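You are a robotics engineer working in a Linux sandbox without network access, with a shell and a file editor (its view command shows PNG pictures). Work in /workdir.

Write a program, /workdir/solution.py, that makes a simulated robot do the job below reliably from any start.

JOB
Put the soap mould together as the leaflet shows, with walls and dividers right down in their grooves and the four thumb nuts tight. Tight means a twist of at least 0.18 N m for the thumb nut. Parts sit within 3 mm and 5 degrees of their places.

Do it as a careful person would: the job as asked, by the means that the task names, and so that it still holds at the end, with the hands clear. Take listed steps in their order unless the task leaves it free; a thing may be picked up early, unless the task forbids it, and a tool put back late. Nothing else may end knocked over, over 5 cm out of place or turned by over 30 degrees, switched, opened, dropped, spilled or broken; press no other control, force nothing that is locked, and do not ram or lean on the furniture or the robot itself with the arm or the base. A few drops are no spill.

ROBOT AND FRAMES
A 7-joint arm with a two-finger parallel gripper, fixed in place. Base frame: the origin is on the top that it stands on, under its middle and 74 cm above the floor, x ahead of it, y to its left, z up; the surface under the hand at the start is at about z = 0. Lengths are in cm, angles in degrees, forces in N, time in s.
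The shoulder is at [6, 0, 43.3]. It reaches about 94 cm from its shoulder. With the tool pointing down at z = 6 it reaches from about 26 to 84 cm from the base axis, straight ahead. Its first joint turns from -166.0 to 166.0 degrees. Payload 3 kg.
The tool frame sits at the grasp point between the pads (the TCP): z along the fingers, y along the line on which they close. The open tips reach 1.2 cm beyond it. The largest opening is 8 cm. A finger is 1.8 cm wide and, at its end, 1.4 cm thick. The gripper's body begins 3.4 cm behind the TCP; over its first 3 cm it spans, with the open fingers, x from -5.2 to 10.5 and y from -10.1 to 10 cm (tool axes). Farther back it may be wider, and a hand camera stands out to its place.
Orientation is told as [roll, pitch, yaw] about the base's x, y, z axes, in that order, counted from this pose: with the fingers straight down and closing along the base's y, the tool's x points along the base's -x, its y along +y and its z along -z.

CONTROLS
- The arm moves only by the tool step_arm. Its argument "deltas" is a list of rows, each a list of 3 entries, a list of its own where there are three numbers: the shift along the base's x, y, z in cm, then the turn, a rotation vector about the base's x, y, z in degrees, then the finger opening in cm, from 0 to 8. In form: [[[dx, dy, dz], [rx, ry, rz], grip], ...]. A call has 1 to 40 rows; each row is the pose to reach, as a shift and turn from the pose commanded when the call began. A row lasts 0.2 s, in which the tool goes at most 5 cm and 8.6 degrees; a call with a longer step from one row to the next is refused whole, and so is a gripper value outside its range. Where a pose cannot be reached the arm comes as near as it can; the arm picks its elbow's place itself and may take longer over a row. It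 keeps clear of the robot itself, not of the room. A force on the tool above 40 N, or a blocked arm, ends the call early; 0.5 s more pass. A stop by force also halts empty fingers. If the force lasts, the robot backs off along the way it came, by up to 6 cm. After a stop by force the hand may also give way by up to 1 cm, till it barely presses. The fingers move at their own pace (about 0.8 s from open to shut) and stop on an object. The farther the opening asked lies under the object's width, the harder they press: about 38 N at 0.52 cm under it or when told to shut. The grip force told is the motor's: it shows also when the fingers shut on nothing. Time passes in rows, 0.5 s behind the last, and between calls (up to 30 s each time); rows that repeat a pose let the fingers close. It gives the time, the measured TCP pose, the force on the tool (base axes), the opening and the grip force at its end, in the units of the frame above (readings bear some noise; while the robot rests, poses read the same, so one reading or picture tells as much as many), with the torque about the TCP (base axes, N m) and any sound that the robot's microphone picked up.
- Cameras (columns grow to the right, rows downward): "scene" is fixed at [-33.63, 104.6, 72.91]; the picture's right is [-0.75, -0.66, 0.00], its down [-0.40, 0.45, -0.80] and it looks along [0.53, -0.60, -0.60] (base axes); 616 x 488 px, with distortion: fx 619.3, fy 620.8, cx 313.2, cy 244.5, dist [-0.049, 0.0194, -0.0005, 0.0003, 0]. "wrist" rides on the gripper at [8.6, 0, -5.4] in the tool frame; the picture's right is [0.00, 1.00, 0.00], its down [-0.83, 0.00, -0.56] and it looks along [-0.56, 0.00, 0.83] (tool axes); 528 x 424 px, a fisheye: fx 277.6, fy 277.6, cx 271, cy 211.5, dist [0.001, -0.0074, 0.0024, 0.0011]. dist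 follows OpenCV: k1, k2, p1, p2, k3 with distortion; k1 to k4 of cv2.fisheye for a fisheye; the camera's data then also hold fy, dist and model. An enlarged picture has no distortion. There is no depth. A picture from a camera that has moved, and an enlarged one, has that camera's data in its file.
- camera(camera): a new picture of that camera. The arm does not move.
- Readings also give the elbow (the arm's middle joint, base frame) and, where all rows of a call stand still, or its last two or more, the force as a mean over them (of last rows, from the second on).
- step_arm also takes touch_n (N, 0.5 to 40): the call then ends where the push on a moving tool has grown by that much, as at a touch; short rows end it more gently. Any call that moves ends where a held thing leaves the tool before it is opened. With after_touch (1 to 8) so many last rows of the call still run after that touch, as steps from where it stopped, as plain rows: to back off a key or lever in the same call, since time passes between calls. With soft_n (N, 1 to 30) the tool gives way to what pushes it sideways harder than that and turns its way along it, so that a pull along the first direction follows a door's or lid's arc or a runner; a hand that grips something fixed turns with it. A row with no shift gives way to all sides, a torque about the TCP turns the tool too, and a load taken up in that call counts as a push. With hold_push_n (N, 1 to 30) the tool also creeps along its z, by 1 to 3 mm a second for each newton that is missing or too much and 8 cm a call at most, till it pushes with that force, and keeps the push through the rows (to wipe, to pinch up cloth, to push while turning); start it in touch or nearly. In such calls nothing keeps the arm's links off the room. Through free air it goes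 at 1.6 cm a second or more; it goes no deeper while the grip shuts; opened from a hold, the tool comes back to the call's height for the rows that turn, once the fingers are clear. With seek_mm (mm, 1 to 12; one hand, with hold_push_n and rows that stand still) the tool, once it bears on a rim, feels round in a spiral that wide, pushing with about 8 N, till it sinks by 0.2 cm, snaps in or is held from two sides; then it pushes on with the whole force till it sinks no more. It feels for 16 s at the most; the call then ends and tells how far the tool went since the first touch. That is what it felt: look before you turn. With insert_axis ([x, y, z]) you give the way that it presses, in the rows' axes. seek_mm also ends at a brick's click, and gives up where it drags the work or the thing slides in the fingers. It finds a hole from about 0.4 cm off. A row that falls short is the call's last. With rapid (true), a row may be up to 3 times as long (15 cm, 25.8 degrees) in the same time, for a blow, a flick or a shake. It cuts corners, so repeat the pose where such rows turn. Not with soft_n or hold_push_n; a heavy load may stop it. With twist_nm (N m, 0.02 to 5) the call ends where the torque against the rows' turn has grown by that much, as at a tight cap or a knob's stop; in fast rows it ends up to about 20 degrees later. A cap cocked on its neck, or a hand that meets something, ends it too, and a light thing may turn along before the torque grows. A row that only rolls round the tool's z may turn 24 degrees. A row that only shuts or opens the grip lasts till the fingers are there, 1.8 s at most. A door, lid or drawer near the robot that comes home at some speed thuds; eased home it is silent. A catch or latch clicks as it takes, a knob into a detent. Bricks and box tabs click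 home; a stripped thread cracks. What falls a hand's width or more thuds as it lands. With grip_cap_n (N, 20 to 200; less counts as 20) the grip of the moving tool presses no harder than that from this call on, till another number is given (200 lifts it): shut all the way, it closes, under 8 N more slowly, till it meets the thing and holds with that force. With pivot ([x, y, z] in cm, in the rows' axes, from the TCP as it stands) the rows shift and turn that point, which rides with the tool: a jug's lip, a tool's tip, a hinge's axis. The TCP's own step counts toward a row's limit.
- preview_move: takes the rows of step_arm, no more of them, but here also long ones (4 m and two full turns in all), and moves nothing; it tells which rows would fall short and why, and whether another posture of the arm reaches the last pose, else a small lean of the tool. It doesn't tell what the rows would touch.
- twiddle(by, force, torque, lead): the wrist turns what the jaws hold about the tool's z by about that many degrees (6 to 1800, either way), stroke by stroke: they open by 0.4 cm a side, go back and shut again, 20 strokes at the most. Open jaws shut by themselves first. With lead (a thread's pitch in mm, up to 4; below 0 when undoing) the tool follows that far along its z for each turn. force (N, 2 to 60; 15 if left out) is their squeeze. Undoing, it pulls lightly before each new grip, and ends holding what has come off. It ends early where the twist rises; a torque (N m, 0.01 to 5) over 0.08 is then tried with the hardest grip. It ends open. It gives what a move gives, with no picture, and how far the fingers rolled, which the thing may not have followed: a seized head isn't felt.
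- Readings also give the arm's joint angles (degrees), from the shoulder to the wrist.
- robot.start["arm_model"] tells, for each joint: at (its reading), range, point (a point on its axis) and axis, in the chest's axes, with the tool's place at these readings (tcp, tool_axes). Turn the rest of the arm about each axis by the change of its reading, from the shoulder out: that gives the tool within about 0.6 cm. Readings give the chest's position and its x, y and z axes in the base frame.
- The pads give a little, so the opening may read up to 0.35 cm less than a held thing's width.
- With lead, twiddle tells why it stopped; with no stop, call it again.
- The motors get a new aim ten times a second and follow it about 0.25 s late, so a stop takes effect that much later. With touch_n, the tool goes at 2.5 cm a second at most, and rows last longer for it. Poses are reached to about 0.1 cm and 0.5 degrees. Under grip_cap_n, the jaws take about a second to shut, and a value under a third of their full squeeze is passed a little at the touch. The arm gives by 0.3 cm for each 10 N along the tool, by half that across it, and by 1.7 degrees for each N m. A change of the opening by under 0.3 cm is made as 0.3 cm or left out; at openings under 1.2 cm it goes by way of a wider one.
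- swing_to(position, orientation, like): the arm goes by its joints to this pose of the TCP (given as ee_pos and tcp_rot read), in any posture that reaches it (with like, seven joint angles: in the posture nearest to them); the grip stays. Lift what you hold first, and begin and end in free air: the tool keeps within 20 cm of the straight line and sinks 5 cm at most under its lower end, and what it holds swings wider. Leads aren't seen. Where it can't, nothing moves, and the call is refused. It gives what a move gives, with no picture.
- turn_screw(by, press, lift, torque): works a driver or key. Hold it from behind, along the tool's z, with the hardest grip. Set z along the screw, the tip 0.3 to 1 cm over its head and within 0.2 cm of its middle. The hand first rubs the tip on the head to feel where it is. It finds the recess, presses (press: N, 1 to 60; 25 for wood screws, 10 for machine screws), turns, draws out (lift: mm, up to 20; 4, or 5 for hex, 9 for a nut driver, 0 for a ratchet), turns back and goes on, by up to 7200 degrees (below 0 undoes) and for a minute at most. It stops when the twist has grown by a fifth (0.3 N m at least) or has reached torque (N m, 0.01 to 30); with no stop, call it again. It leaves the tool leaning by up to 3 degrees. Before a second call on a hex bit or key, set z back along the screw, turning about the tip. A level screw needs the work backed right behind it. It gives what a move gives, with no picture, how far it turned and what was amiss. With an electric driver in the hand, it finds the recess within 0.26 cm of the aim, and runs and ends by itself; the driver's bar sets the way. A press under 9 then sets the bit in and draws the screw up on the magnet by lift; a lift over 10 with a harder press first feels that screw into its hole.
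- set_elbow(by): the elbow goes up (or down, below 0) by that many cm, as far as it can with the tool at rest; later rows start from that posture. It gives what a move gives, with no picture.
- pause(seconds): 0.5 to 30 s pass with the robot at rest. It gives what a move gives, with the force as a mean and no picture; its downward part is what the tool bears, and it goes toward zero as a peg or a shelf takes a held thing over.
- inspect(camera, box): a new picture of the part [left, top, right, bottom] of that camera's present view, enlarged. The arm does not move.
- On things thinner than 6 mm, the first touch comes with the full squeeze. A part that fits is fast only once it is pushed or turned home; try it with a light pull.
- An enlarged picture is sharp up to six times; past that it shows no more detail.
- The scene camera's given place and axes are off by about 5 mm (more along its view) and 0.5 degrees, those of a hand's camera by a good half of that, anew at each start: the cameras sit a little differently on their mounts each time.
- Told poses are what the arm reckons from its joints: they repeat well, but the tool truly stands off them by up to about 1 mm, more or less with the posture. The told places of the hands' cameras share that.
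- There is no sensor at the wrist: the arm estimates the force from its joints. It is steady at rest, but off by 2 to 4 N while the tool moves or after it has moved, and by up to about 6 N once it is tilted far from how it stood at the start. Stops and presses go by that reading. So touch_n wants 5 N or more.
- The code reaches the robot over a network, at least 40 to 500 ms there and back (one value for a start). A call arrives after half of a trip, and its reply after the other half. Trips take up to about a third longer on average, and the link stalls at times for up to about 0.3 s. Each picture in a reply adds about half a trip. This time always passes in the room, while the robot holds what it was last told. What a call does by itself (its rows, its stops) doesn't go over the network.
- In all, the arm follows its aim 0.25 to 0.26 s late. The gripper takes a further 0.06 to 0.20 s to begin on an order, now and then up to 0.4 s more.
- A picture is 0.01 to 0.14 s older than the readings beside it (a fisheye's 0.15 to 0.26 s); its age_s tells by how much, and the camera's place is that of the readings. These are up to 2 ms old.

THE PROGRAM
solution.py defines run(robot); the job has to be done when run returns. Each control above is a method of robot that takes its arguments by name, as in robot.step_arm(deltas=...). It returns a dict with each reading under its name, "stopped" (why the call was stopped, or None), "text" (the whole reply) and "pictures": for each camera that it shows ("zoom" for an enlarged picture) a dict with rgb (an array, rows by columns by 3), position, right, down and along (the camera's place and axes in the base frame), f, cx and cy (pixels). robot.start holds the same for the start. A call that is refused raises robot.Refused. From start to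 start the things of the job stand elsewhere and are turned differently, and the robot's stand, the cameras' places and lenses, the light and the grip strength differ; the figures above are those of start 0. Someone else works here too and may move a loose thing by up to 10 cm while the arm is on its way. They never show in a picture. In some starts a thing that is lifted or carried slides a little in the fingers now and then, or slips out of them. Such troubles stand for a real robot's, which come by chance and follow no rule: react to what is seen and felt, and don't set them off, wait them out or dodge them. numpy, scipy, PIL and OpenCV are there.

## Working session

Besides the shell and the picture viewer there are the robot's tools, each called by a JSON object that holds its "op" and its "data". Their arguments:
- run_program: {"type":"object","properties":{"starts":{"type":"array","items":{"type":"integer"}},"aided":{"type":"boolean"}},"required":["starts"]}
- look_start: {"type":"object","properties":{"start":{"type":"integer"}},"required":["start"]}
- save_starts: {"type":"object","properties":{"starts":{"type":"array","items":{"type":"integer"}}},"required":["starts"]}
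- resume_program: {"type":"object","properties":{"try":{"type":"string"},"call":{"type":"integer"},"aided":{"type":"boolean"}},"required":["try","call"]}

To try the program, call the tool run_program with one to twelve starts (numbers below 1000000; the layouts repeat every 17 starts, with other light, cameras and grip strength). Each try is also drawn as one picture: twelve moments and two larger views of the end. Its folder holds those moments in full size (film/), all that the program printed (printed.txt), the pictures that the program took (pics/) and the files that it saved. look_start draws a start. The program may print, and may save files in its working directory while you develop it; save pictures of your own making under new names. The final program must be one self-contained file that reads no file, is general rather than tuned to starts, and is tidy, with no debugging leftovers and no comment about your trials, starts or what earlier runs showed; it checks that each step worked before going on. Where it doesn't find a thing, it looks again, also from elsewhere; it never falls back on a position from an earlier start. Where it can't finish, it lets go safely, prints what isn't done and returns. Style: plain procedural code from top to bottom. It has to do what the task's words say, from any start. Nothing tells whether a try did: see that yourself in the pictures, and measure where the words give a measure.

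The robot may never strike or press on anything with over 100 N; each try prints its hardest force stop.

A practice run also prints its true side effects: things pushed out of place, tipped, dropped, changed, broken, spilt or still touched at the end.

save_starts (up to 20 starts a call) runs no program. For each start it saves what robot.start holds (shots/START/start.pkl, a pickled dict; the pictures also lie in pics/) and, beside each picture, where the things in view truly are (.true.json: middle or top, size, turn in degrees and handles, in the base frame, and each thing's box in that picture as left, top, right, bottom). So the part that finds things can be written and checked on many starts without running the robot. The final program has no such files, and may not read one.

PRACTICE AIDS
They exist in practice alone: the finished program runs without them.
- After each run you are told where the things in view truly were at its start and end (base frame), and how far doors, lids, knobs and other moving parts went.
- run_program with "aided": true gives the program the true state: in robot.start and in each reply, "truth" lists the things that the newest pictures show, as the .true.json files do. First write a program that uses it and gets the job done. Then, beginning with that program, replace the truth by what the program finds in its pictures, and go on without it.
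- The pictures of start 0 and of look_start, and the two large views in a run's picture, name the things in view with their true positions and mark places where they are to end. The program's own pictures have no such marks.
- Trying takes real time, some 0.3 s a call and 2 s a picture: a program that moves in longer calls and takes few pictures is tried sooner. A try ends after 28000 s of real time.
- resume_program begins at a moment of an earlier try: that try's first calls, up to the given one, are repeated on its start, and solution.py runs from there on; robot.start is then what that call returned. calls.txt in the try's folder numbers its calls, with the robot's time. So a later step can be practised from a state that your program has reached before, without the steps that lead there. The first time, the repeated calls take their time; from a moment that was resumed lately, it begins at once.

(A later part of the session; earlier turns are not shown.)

View /tmp/m0.png

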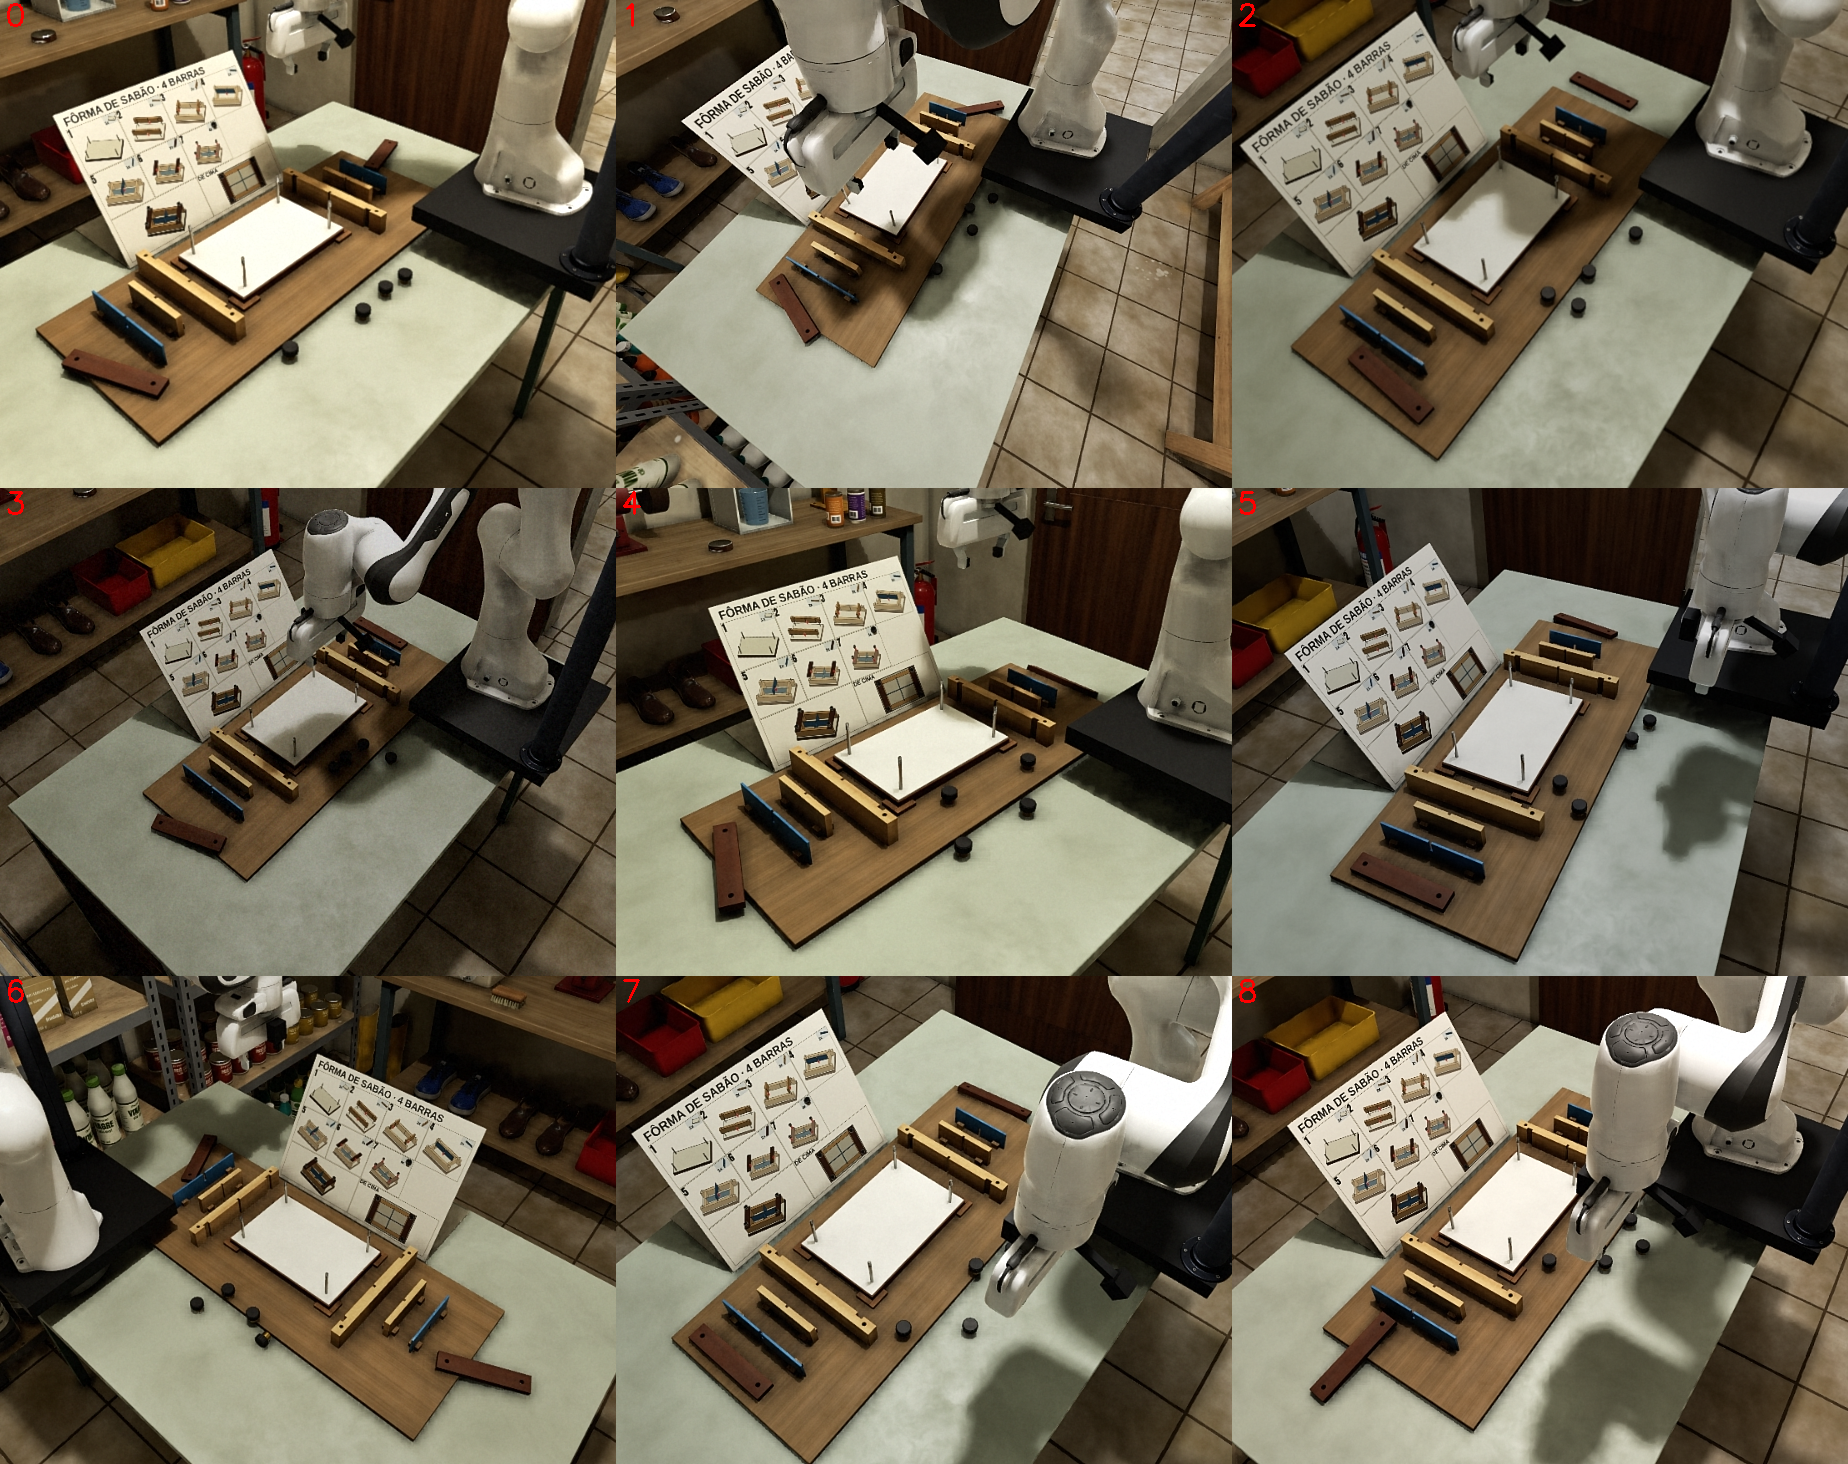

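View /tmp/m1.png

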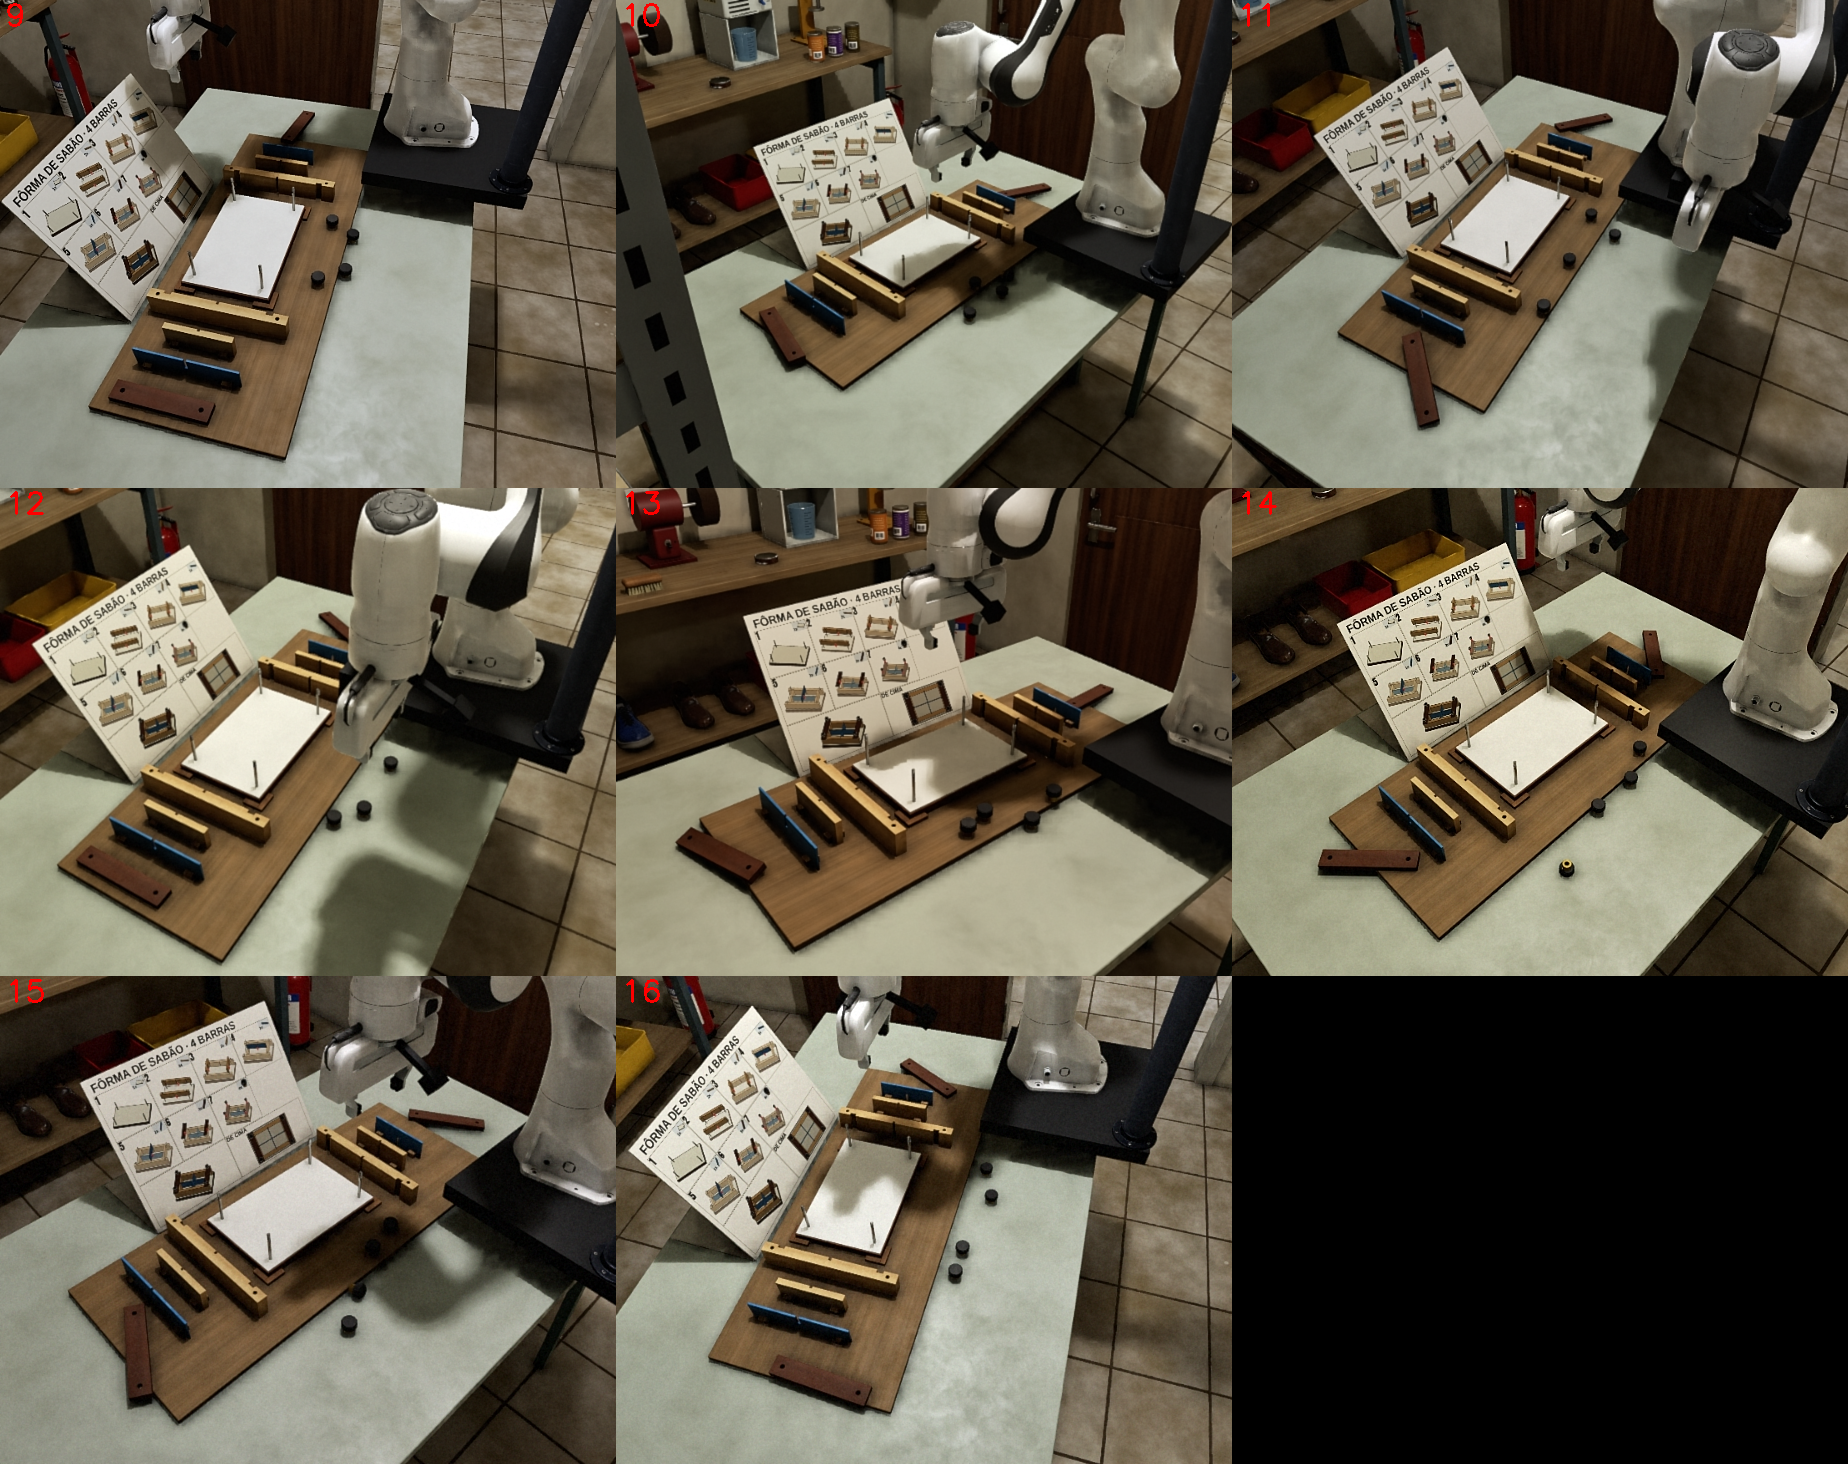

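```bash
cd /workdir; cat > solution.py <<'EOF'
import numpy as np
def run(robot):
    for box in ([50,50,290,270],[55,100,165,190],[160,60,270,150],[90,150,200,240],[180,125,290,215],[50,270,190,400],[130,235,260,345],[270,130,400,240],[260,320,320,370]):
        r=robot.inspect(camera="scene",box=box)
        print(r["text"]); print({k:v for k,v in r["pictures"]["zoom"].items() if k!='rgb'}, r["pictures"]["zoom"]["rgb"].shape)
    r=robot.swing_to(position=[36,41,26],orientation=[0,-25,0])
    print(r["text"])
    r=robot.camera(camera="wrist")
    print(r["text"])
    r=robot.inspect(camera="wrist",box=[130,100,410,324])
    print({k:v for k,v in r["pictures"]["zoom"].items() if k!='rgb'}, r["pictures"]["zoom"]["rgb"].shape)
    r=robot.step_arm(deltas=[[[0,0,1],[0,0,0],8]])
    print(r["text"], r.keys(), r["pictures"].keys())
EOF
```

```text
(no output)
```

{"op": "run_program", "data": {"starts": [0]}}

```text
start 0: the program ran to its end; ended at 8 s after 13 calls; force stops 0; side effects: none; picture: runs/003_start0/film.png
truly, at the start (base frame, cm): side wall middle [33.5, 60.0, 3.5], turned -180.0 degrees; end wall middle [34.5, 66.0, 3.5], turned -180.0 degrees; clamp bar middle [29.3, 78.0, 1.8], turned -69.0 degrees; side wall middle [33.5, 22.0, 3.5], turned 0.0 degrees; end wall middle [34.5, 16.0, 3.5], turned 0.0 degrees; clamp bar middle [39.0, -2.8, 1.4], turned 19.0 degrees; long divider middle [34.5, 71.5, 3.4], turned 0.0 degrees; short divider middle [34.5, 10.5, 3.4], turned 0.0 degrees; thumb nut middle [12.9, 56.8, 1.2], turned -50.0 degrees; thumb nut middle [9.7, 42.3, 1.2], turned -34.0 degrees; thumb nut middle [10.3, 35.1, 1.2], turned -129.0 degrees; thumb nut middle [9.7, 30.0, 1.2], turned -67.0 degrees; soap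 mould leaflet middle [59.2, 39.8, 13.3], turned -90.0 degrees; mould base middle [34.5, 41.0, 5.4], turned -90.0 degrees; mould work board middle [31.5, 41.0, 1.2], turned -90.0 degrees
truly, at the end (base frame, cm): side wall middle [33.5, 60.0, 3.5], turned -180.0 degrees; end wall middle [34.5, 66.0, 3.5], turned -180.0 degrees; clamp bar middle [29.3, 78.0, 1.8], turned -69.0 degrees; side wall middle [33.5, 22.0, 3.5], turned 0.0 degrees; end wall middle [34.5, 16.0, 3.5], turned 0.0 degrees; clamp bar middle [39.0, -2.8, 1.4], turned 19.0 degrees; long divider middle [34.5, 71.5, 3.4], turned 0.0 degrees; short divider middle [34.5, 10.5, 3.4], turned 0.0 degrees; thumb nut middle [12.9, 56.8, 1.2], turned -50.0 degrees; thumb nut middle [9.7, 42.3, 1.2], turned -34.0 degrees; thumb nut middle [10.3, 35.1, 1.2], turned -129.0 degrees; thumb nut middle [9.7, 30.0, 1.2], turned -67.0 degrees; mould base middle [34.5, 41.0, 5.4], turned -90.0 degrees; mould work board middle [31.5, 41.0, 1.2], turned -90.0 degrees; soap mould leaflet middle [59.2, 39.8, 13.3], turned -90.0 degrees
, 'age_s': 0.035} (488, 616, 3)
3.71 times; it has an f, cx and cy of its own
{'position': array([-33.63, 104.6 ,  72.91]), 'right': array([-0.7507, -0.6606,  0.    ]), 'down': array([-0.398 ,  0.4523, -0.7982]), 'along': array([ 0.5273, -0.5992, -0.6024]), 'f': 2296.9, 'cx': 1030.7, 'cy': -94.7, 'age_s': 0.015} (488, 616, 3)
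4.42 times; it has an f, cx and cy of its own
{'position': array([-33.63, 104.6 ,  72.91]), 'right': array([-0.7507, -0.6606,  0.    ]), 'down': array([-0.398 ,  0.4523, -0.7982]), 'along': array([ 0.5273, -0.5992, -0.6024]), 'f': 2735.1, 'cx': 832.5, 'cy': 42.0, 'age_s': 0.015} (488, 616, 3)
4.44 times; it has an f, cx and cy of its own
{'position': array([-33.63, 104.6 ,  72.91]), 'right': array([-0.7507, -0.6606,  0.    ]), 'down': array([-0.398 ,  0.4523, -0.7982]), 'along': array([ 0.5273, -0.5992, -0.6024]), 'f': 2747.5, 'cx': 210.9, 'cy': 507.6, 'age_s': 0.029} (488, 616, 3)
9.72 times; it has an f, cx and cy of its own
{'position': array([-33.63, 104.6 ,  72.91]), 'right': array([-0.7507, -0.6606,  0.    ]), 'down': array([-0.398 ,  0.4523, -0.7982]), 'along': array([ 0.5273, -0.5992, -0.6024]), 'f': 6021.7, 'cx': 534.2, 'cy': -733.2, 'age_s': 0.019} (488, 616, 3)
t: 6.5
ee_pos: [35.98, 41.04, 25.97]
tcp_rot: [0.0, -25.0, 0.0]
contact_force: [-0.6, -1.7, 1.2]
wrist_torque: [0.38, -0.13, -0.02]
gripper_width: 7.99
grip_force: 0.0
joint angles: [92.1, 8.8, -36.9, 141.7, -43.3, 22.6, 95.2]
elbow: [10.51, 11.5, 73.51]
chest position: [0.0, 0.01, 43.32]
chest axes: [[1.0, 0.0001, 0.0], [-0.0001, 1.0, 0.0], [0.0, 0.0, 1.0]]
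taken
{'position': array([25.87, 41.06, 27.29]), 'right': array([-3.e-04,  1.e+00, -1.e-04]), 'down': array([5.129e-01, 3.000e-04, 8.584e-01]), 'along': array([ 8.584e-01,  3.000e-04, -5.129e-01]), 'f': 448.0, 'cx': 266.1, 'cy': 262.7, 'age_s': 0.186} (528, 528, 3)
t: 8.3
ee_pos: [36.0, 41.0, 26.97]
tcp_rot: [0.0, -24.9, 0.0]
contact_force: [-0.5, -1.2, 1.4]
wrist_torque: [0.28, -0.01, -0.19]
gripper_width: 7.99
grip_force: 0.0
joint angles: [92.0, 7.0, -36.7, 141.8, -43.0, 24.2, 94.4]
elbow: [10.61, 10.61, 73.89]
joints allow a turn about the tool's z of: [70.0, -300.0]
chest position: [0.0, 0.01, 43.32]
chest axes: [[1.0, 0.0, 0.0], [0.0, 1.0, 0.0], [0.0, 0.0, 1.0]] dict_keys(['stopped', 'text', 't', 'ee_pos', 'tcp_rot', 'contact_force', 'wrist_torque', 'gripper_width', 'grip_force', 'joint angles', 'elbow', "joints allow a turn about the tool's z of", 'chest position', 'chest axes', 'pictures']) dict_keys([])
```

```bash
cd /workdir; ls runs/003_start0 runs/003_start0/pics; cat runs/003_start0/calls.txt; python3 -c "
import cv2,numpy as np,glob
f=sorted(glob.glob('runs/003_start0/pics/*zoom.png'))
I=[cv2.imread(x) for x in f]
cv2.imwrite('/tmp/a.png',np.vstack([np.hstack(I[1:3]),np.hstack(I[3:5])]))
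cv2.imwrite('/tmp/b.png',np.vstack([np.hstack(I[5:7]),np.hstack(I[7:9])]))
"
```

```text
runs/003_start0:
calls.txt
film
film.png
pics
printed.txt
solution.py

runs/003_start0/pics:
000_scene.json
000_scene.png
000_wrist.json
000_wrist.png
001_zoom.json
001_zoom.png
002_zoom.json
002_zoom.png
003_zoom.json
003_zoom.png
004_zoom.json
004_zoom.png
005_zoom.json
005_zoom.png
006_zoom.json
006_zoom.png
007_zoom.json
007_zoom.png
008_zoom.json
008_zoom.png
009_zoom.json
009_zoom.png
012_wrist.json
012_wrist.png
013_zoom.json
013_zoom.png
1 0.2 s inspect
2 0.6 s inspect
3 1.0 s inspect
4 1.4 s inspect
5 1.8 s inspect
6 2.1 s inspect
7 2.5 s inspect
8 2.9 s inspect
9 3.3 s inspect
10 6.5 s swing_to
11 6.8 s camera
12 7.2 s inspect
13 8.3 s step_arm
```

View /tmp/a.png

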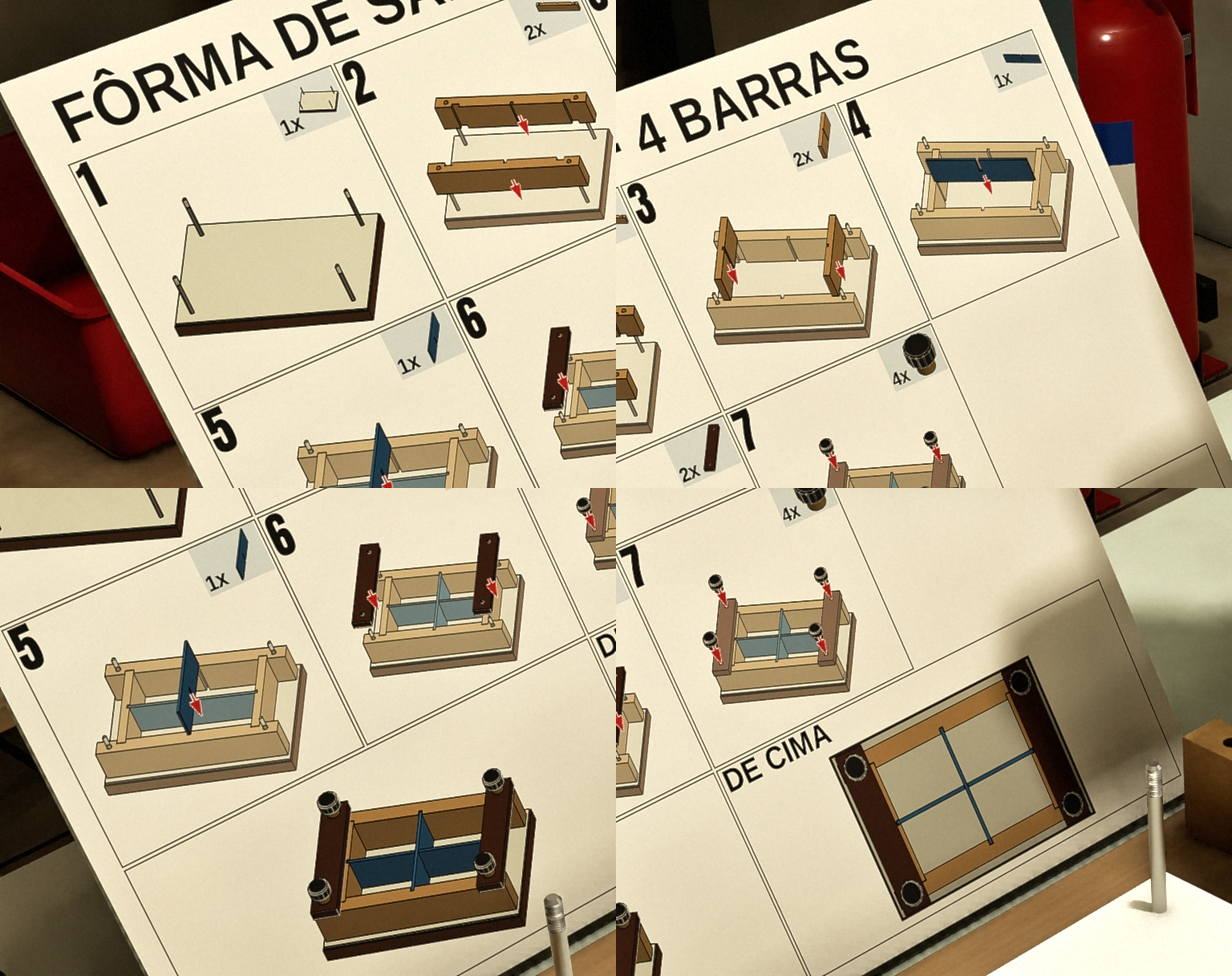

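View /tmp/b.png

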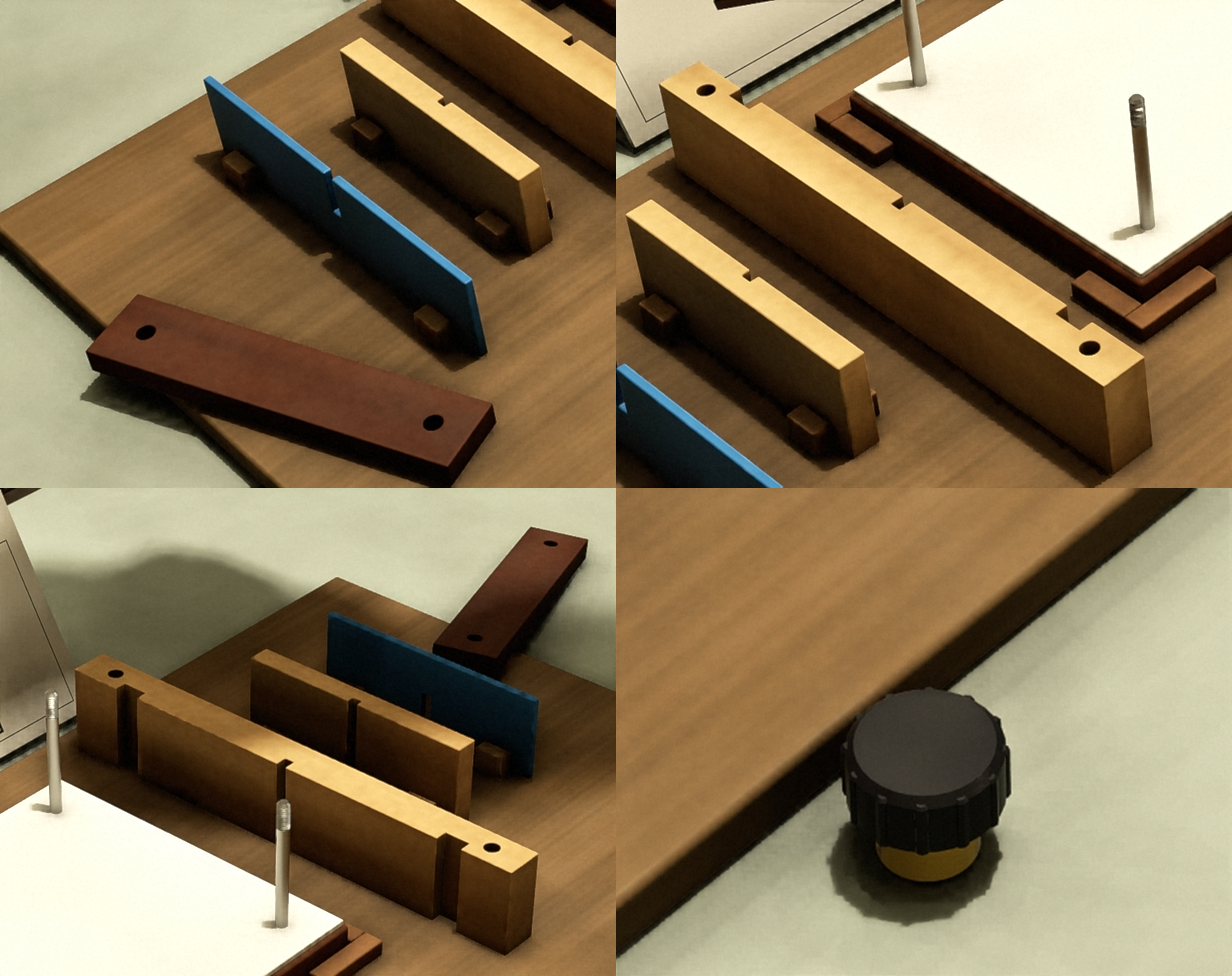

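```bash
cd /workdir; mkdir -p dev; cat > dev/base.py <<'EOF'
import numpy as np, cv2, pickle
from scipy.spatial.transform import Rotation as Rot
R0=np.diag([-1.,1,-1])
def rz(a): return Rot.from_euler('z',a,degrees=True).as_matrix()
def tool_R(rep): return Rot.from_euler('xyz',rep['tcp_rot'],degrees=True).as_matrix()@R0
class S: pass
def init(robot):
    S.robot=robot; S.rep=robot.start; S.p=np.array(robot.start['ee_pos']); S.R=tool_R(robot.start); S.g=8.0; S.log=[]
    S.wrist=robot.start['pictures']['wrist']; S.scene=robot.start['pictures']['scene']
    w=S.wrist; C=np.array([w['right'],w['down'],w['along']]).T
    S.Rtc=S.R.T@C; S.ptc=S.R.T@(w['position']-S.p)
def go(p,R=None,g=None,step=4.0,astep=8.0,hold=1,**kw):
    p=np.array(p,float); R=S.R if R is None else R; g=S.g if g is None else g
    d=p-S.p; rv=Rot.from_matrix(R@S.R.T).as_rotvec(degrees=True)
    n=int(max(1,np.ceil(np.linalg.norm(d)/step),np.ceil(np.linalg.norm(rv)/astep)))
    rows=[[list(d*min(i,n)/n),list(rv*min(i,n)/n),g] for i in range(1,n+1+hold)]
    S.rep=S.robot.step_arm(deltas=rows,**kw); S.g=g
    if S.rep['stopped']: S.p=np.array(S.rep['ee_pos']); S.R=tool_R(S.rep); print('STOP',S.rep['text'])
    else: S.p=p; S.R=R
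    return S.rep
def project(c,P):
    P=np.atleast_2d(np.array(P,float)); C=np.array([c['right'],c['down'],c['along']])
    q=(P-c['position'])@C.T
    if c.get('model')=='fisheye':
        r=np.hypot(q[:,0],q[:,1])+1e-12; t=np.arctan2(r,q[:,2]); k=c['dist']
        td=t*(1+k[0]*t**2+k[1]*t**4+k[2]*t**6+k[3]*t**8); x=q[:,0]/r*td; y=q[:,1]/r*td
    else:
        x=q[:,0]/q[:,2]; y=q[:,1]/q[:,2]
        if 'dist' in c:
            k1,k2,p1,p2,k3=c['dist']; r2=x*x+y*y; s=1+k1*r2+k2*r2**2+k3*r2**3
            x,y=x*s+2*p1*x*y+p2*(r2+2*x*x),y*s+p1*(r2+2*y*y)+2*p2*x*y
    return np.stack([c['f']*x+c['cx'],c.get('fy',c['f'])*y+c['cy']],1)
def wrist_now():
    c=dict(S.wrist); R=tool_R(S.rep); C=R@S.Rtc
    c.update(position=np.array(S.rep['ee_pos'])+R@S.ptc,right=C[:,0],down=C[:,1],along=C[:,2]); return c
def keep(p,tag):
    p=dict(p); p['tag']=tag; p['rep']={k:v for k,v in S.rep.items() if k not in('pictures',)}; S.log.append(p); return p
def snap(cam='wrist',tag=''):
    r=S.robot.camera(camera=cam); p=keep(r['pictures'][cam],tag); p['truth']=r.get('truth'); return p
def zoom(P,rad,cam='wrist',tag=''):
    c=wrist_now() if cam=='wrist' else S.scene
    u,v=project(c,P)[0]; h=c['f']*rad/np.linalg.norm(np.array(P)-c['position'])
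    try: r=S.robot.inspect(camera=cam,box=[u-h,v-h,u+h,v+h])
    except S.robot.Refused as e: print('refused',tag,e); return None
    p=keep(r['pictures']['zoom'],tag); p['truth']=r.get('truth'); return p
def dump(): pickle.dump(S.log,open('log.pkl','wb'))
EOF
cat > dev/e1.py <<'EOF'
def run(robot):
    init(robot)
    def above(x,y,h,yaw=0):
        R=rz(yaw)@R0
        c=np.array([x,y,h]); p=c-R@S.ptc
        go(p,R,hold=2)
    go([36,15,27])
    above(30,22,24); snap(tag='side')
    zoom([33.5,22,5.7],4,tag='side mid'); zoom([44,22,5.7],3,tag='side far'); 
    above(21,22,22); zoom([23,22,5.7],3,tag='side near')
    above(32,14,20); zoom([34.5,16,5.7],2,tag='end mid');zoom([34.5,13,5.7],8,tag='end all')
    above(32,70,22); zoom([34.5,71.5,5.6],2,tag='long mid');zoom([34.5,68,5.7],10,tag='long all')
    above(27,78,20); zoom([29.3,78,2.4],10,tag='bar')
    above(22,41,30); snap(tag='base'); zoom([34.5,41,3],16,tag='base')
    above(16,52.5,18); zoom([27.5,52.5,8.6],1.6,tag='stud');zoom([27.5,52.5,5],5,tag='stud')
    print(S.rep['text'])
    dump()
EOF
cat dev/base.py dev/e1.py > solution.py
```

```text
(no output)
```

{"op": "run_program", "data": {"starts": [0]}}

```text
start 0: the program ran to its end; ended at 23 s after 21 calls; force stops 0; side effects: none; picture: runs/004_start0/film.png
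truly, at the start (base frame, cm): side wall middle [33.5, 60.0, 3.5], turned -180.0 degrees; end wall middle [34.5, 66.0, 3.5], turned -180.0 degrees; clamp bar middle [29.3, 78.0, 1.8], turned -69.0 degrees; side wall middle [33.5, 22.0, 3.5], turned 0.0 degrees; end wall middle [34.5, 16.0, 3.5], turned 0.0 degrees; clamp bar middle [39.0, -2.8, 1.4], turned 19.0 degrees; long divider middle [34.5, 71.5, 3.4], turned 0.0 degrees; short divider middle [34.5, 10.5, 3.4], turned 0.0 degrees; thumb nut middle [12.9, 56.8, 1.2], turned -50.0 degrees; thumb nut middle [9.7, 42.3, 1.2], turned -34.0 degrees; thumb nut middle [10.3, 35.1, 1.2], turned -129.0 degrees; thumb nut middle [9.7, 30.0, 1.2], turned -67.0 degrees; soap mould leaflet middle [59.2, 39.8, 13.3], turned -90.0 degrees; mould base middle [34.5, 41.0, 5.4], turned -90.0 degrees; mould work board middle [31.5, 41.0, 1.2], turned -90.0 degrees
truly, at the end (base frame, cm): side wall middle [33.5, 60.0, 3.5], turned -180.0 degrees; end wall middle [34.5, 66.0, 3.5], turned -180.0 degrees; clamp bar middle [29.3, 78.0, 1.8], turned -69.0 degrees; side wall middle [33.5, 22.0, 3.5], turned 0.0 degrees; end wall middle [34.5, 16.0, 3.5], turned 0.0 degrees; clamp bar middle [39.0, -2.8, 1.4], turned 19.0 degrees; long divider middle [34.5, 71.5, 3.4], turned 0.0 degrees; short divider middle [34.5, 10.5, 3.4], turned 0.0 degrees; thumb nut middle [12.9, 56.8, 1.2], turned -50.0 degrees; thumb nut middle [9.7, 42.3, 1.2], turned -34.0 degrees; thumb nut middle [10.3, 35.1, 1.2], turned -129.0 degrees; thumb nut middle [9.7, 30.0, 1.2], turned -67.0 degrees; mould base middle [34.5, 41.0, 5.4], turned -90.0 degrees; mould work board middle [31.5, 41.0, 1.2], turned -90.0 degrees; soap mould leaflet middle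 [59.2, 39.8, 13.3], turned -90.0 degrees
refused end all -59.253977754028554 is not a number from 0 to 424
refused long all -79.01515051516745 is not a number from 0 to 424
refused bar -100.16113909396717 is not a number from 0 to 424
refused base -6.55285801648111 is not a number from 0 to 424
t: 21.9
ee_pos: [27.25, 48.14, 13.58]
tcp_rot: [0.0, 0.0, 0.1]
contact_force: [0.4, -2.4, -0.6]
mean force: [0.35, -1.85, -0.5]
wrist_torque: [0.34, -0.03, -0.06]
gripper_width: 7.99
grip_force: 0.2
joint angles: [58.0, 28.7, 7.0, 130.4, -9.3, 21.4, 72.7]
elbow: [17.01, 19.49, 67.09]
joints allow a turn about the tool's z of: [90.0, -320.0]
chest position: [0.0, 0.01, 43.32]
chest axes: [[1.0, 0.0, 0.0], [0.0, 1.0, 0.0], [0.0, 0.0, 1.0]]
```

{"op": "save_starts", "data": {"starts": [17,23,31,40,57,1006,5003]}}

```text
shots/17: start.pkl, pics/000_scene.true.json, pics/000_wrist.true.json
shots/23: start.pkl, pics/000_scene.true.json, pics/000_wrist.true.json
shots/31: start.pkl, pics/000_scene.true.json, pics/000_wrist.true.json
shots/40: start.pkl, pics/000_scene.true.json, pics/000_wrist.true.json
shots/57: start.pkl, pics/000_scene.true.json, pics/000_wrist.true.json
shots/1006: start.pkl, pics/000_scene.true.json, pics/000_wrist.true.json
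shots/5003: start.pkl, pics/000_scene.true.json, pics/000_wrist.true.json
```

```bash
cd /workdir; cat > dev/mont.py <<'EOF'
import sys,pickle,cv2,numpy as np
def mont(ims,cols,out,size=None,labels=None):
    if size: ims=[cv2.resize(i,(int(i.shape[1]*size/max(i.shape[:2])),int(i.shape[0]*size/max(i.shape[:2]))),interpolation=cv2.INTER_AREA) for i in ims]
    H=max(i.shape[0] for i in ims); W=max(i.shape[1] for i in ims); rows=(len(ims)+cols-1)//cols
    M=np.zeros((rows*H,cols*W,3),np.uint8)
    for k,i in enumerate(ims):
        i=i.copy()
        if labels: cv2.putText(i,str(labels[k]),(4,16),0,0.55,(255,0,255),2)
        M[k//cols*H:k//cols*H+i.shape[0],k%cols*W:k%cols*W+i.shape[1]]=i
    cv2.imwrite(out,M[...,::-1])
if __name__=='__main__':
    L=pickle.load(open(sys.argv[1]+'/log.pkl','rb'))
    idx=eval(sys.argv[2]) if len(sys.argv)>2 else range(len(L))
    mont([L[i]['rgb'] for i in idx],int(sys.argv[3]) if len(sys.argv)>3 else 3,'/tmp/a.png',int(sys.argv[4]) if len(sys.argv)>4 else None,[f"{i} {L[i]['tag']}" for i in idx])
EOF
python3 dev/mont.py runs/004_start0
python3 -c "
import json,pickle
for s in [17,23,31,40,57,1006,5003]:
    d=pickle.load(open(f'shots/{s}/start.pkl','rb')); P=d['pictures']
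    print('==',s,s%17,d['ee_pos'],P['scene']['position'],P['scene']['f'],P['wrist']['f'],P['wrist']['cx'],P['wrist']['cy'],P['wrist']['dist'],P['wrist']['rgb'].shape)
    t=json.load(open(f'shots/{s}/pics/000_scene.true.json'))
    print([ (x['centre'],x['tilt']) for x in t['things'] if x['name'] in('thumb nut','clamp bar','mould base')])
"
```

```text
== 17 0 [30.59, 33.12, 32.34] [-41.09  98.08  73.33] 623.4 277.6 271.0 211.5 [ 0.001  -0.0074  0.0024  0.0011] (424, 528, 3)
[([29.3, 78.0, 1.8], 0), ([39.0, -2.8, 1.4], 6), ([12.9, 56.8, 1.2], 0), ([9.7, 42.3, 1.2], 0), ([10.3, 35.1, 1.2], 0), ([9.7, 30.0, 1.2], 0), ([34.5, 41.0, 5.4], 0)]
== 23 6 [39.56, 34.07, 26.1] [ 89.46 -23.11  94.47] 569.8 277.6 271.0 211.5 [ 0.001  -0.0074  0.0024  0.0011] (424, 528, 3)
[([0.2, 40.2, 1.8], 0), ([82.0, 33.1, 1.5], 6), ([31.8, 10.4, 1.2], 0), ([34.8, 16.1, 2.4], 0), ([42.4, 15.2, 2.4], 0), ([46.9, 13.2, 1.3], 90), ([39.0, 34.5, 5.4], 0)]
== 31 14 [19.45, 49.5, 28.79] [ -7.34 108.65  81.97] 541.7 277.6 271.0 211.5 [ 0.001  -0.0074  0.0024  0.0011] (424, 528, 3)
[([34.3, 75.8, 1.8], 0), ([34.3, -3.8, 1.8], 0), ([9.4, 52.6, 1.2], 180), ([14.0, 39.3, 1.2], 3), ([13.9, 29.9, 1.2], 3), ([17.1, 23.2, 2.4], 0), ([34.5, 36.0, 5.4], 0)]
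== 40 6 [23.47, 35.86, 27.78] [94.04 -9.04 98.11] 597.9 277.6 271.0 211.5 [ 0.001  -0.0074  0.0024  0.0011] (424, 528, 3)
[([0.2, 40.2, 1.8], 0), ([82.0, 33.0, 1.5], 6), ([31.8, 10.4, 1.2], 0), ([34.8, 16.1, 2.4], 0), ([42.4, 15.2, 2.4], 0), ([46.9, 13.2, 1.3], 90), ([39.0, 34.5, 5.4], 0)]
== 57 6 [19.34, 39.05, 33.36] [116.05 -38.87 114.01] 623.4 277.6 271.0 211.5 [ 0.001  -0.0074  0.0024  0.0011] (424, 528, 3)
[([0.2, 40.2, 1.8], 0), ([82.0, 33.0, 1.5], 6), ([31.8, 10.4, 1.2], 0), ([34.8, 16.1, 2.4], 0), ([42.4, 15.2, 2.4], 0), ([46.9, 13.2, 1.3], 90), ([39.0, 34.5, 5.4], 0)]
== 1006 3 [51.1, 22.86, 31.81] [-16.45  84.89  94.8 ] 544.2 277.6 271.0 211.5 [ 0.001  -0.0074  0.0024  0.0011] (424, 528, 3)
[([31.7, 76.5, 1.7], 16), ([39.8, -1.4, 1.8], 0), ([19.0, 43.7, 2.4], 0), ([19.0, 39.5, 2.4], 0), ([18.1, 34.0, 2.4], 0), ([11.4, 32.2, 1.2], 0), ([34.5, 36.0, 5.4], 0)]
== 5003 5 [-4.33, 43.81, 33.02] [-25.26 119.83 107.86] 623.4 277.6 271.0 211.5 [ 0.001  -0.0074  0.0024  0.0011] (424, 528, 3)
[([36.5, 77.5, 1.8], 0), ([36.2, -0.5, 1.4], 14), ([16.5, 53.6, 2.4], 0), ([21.6, 49.9, 2.4], 0), ([13.6, 33.0, 1.2], 0), ([11.8, 26.7, 1.2], 0)]
```

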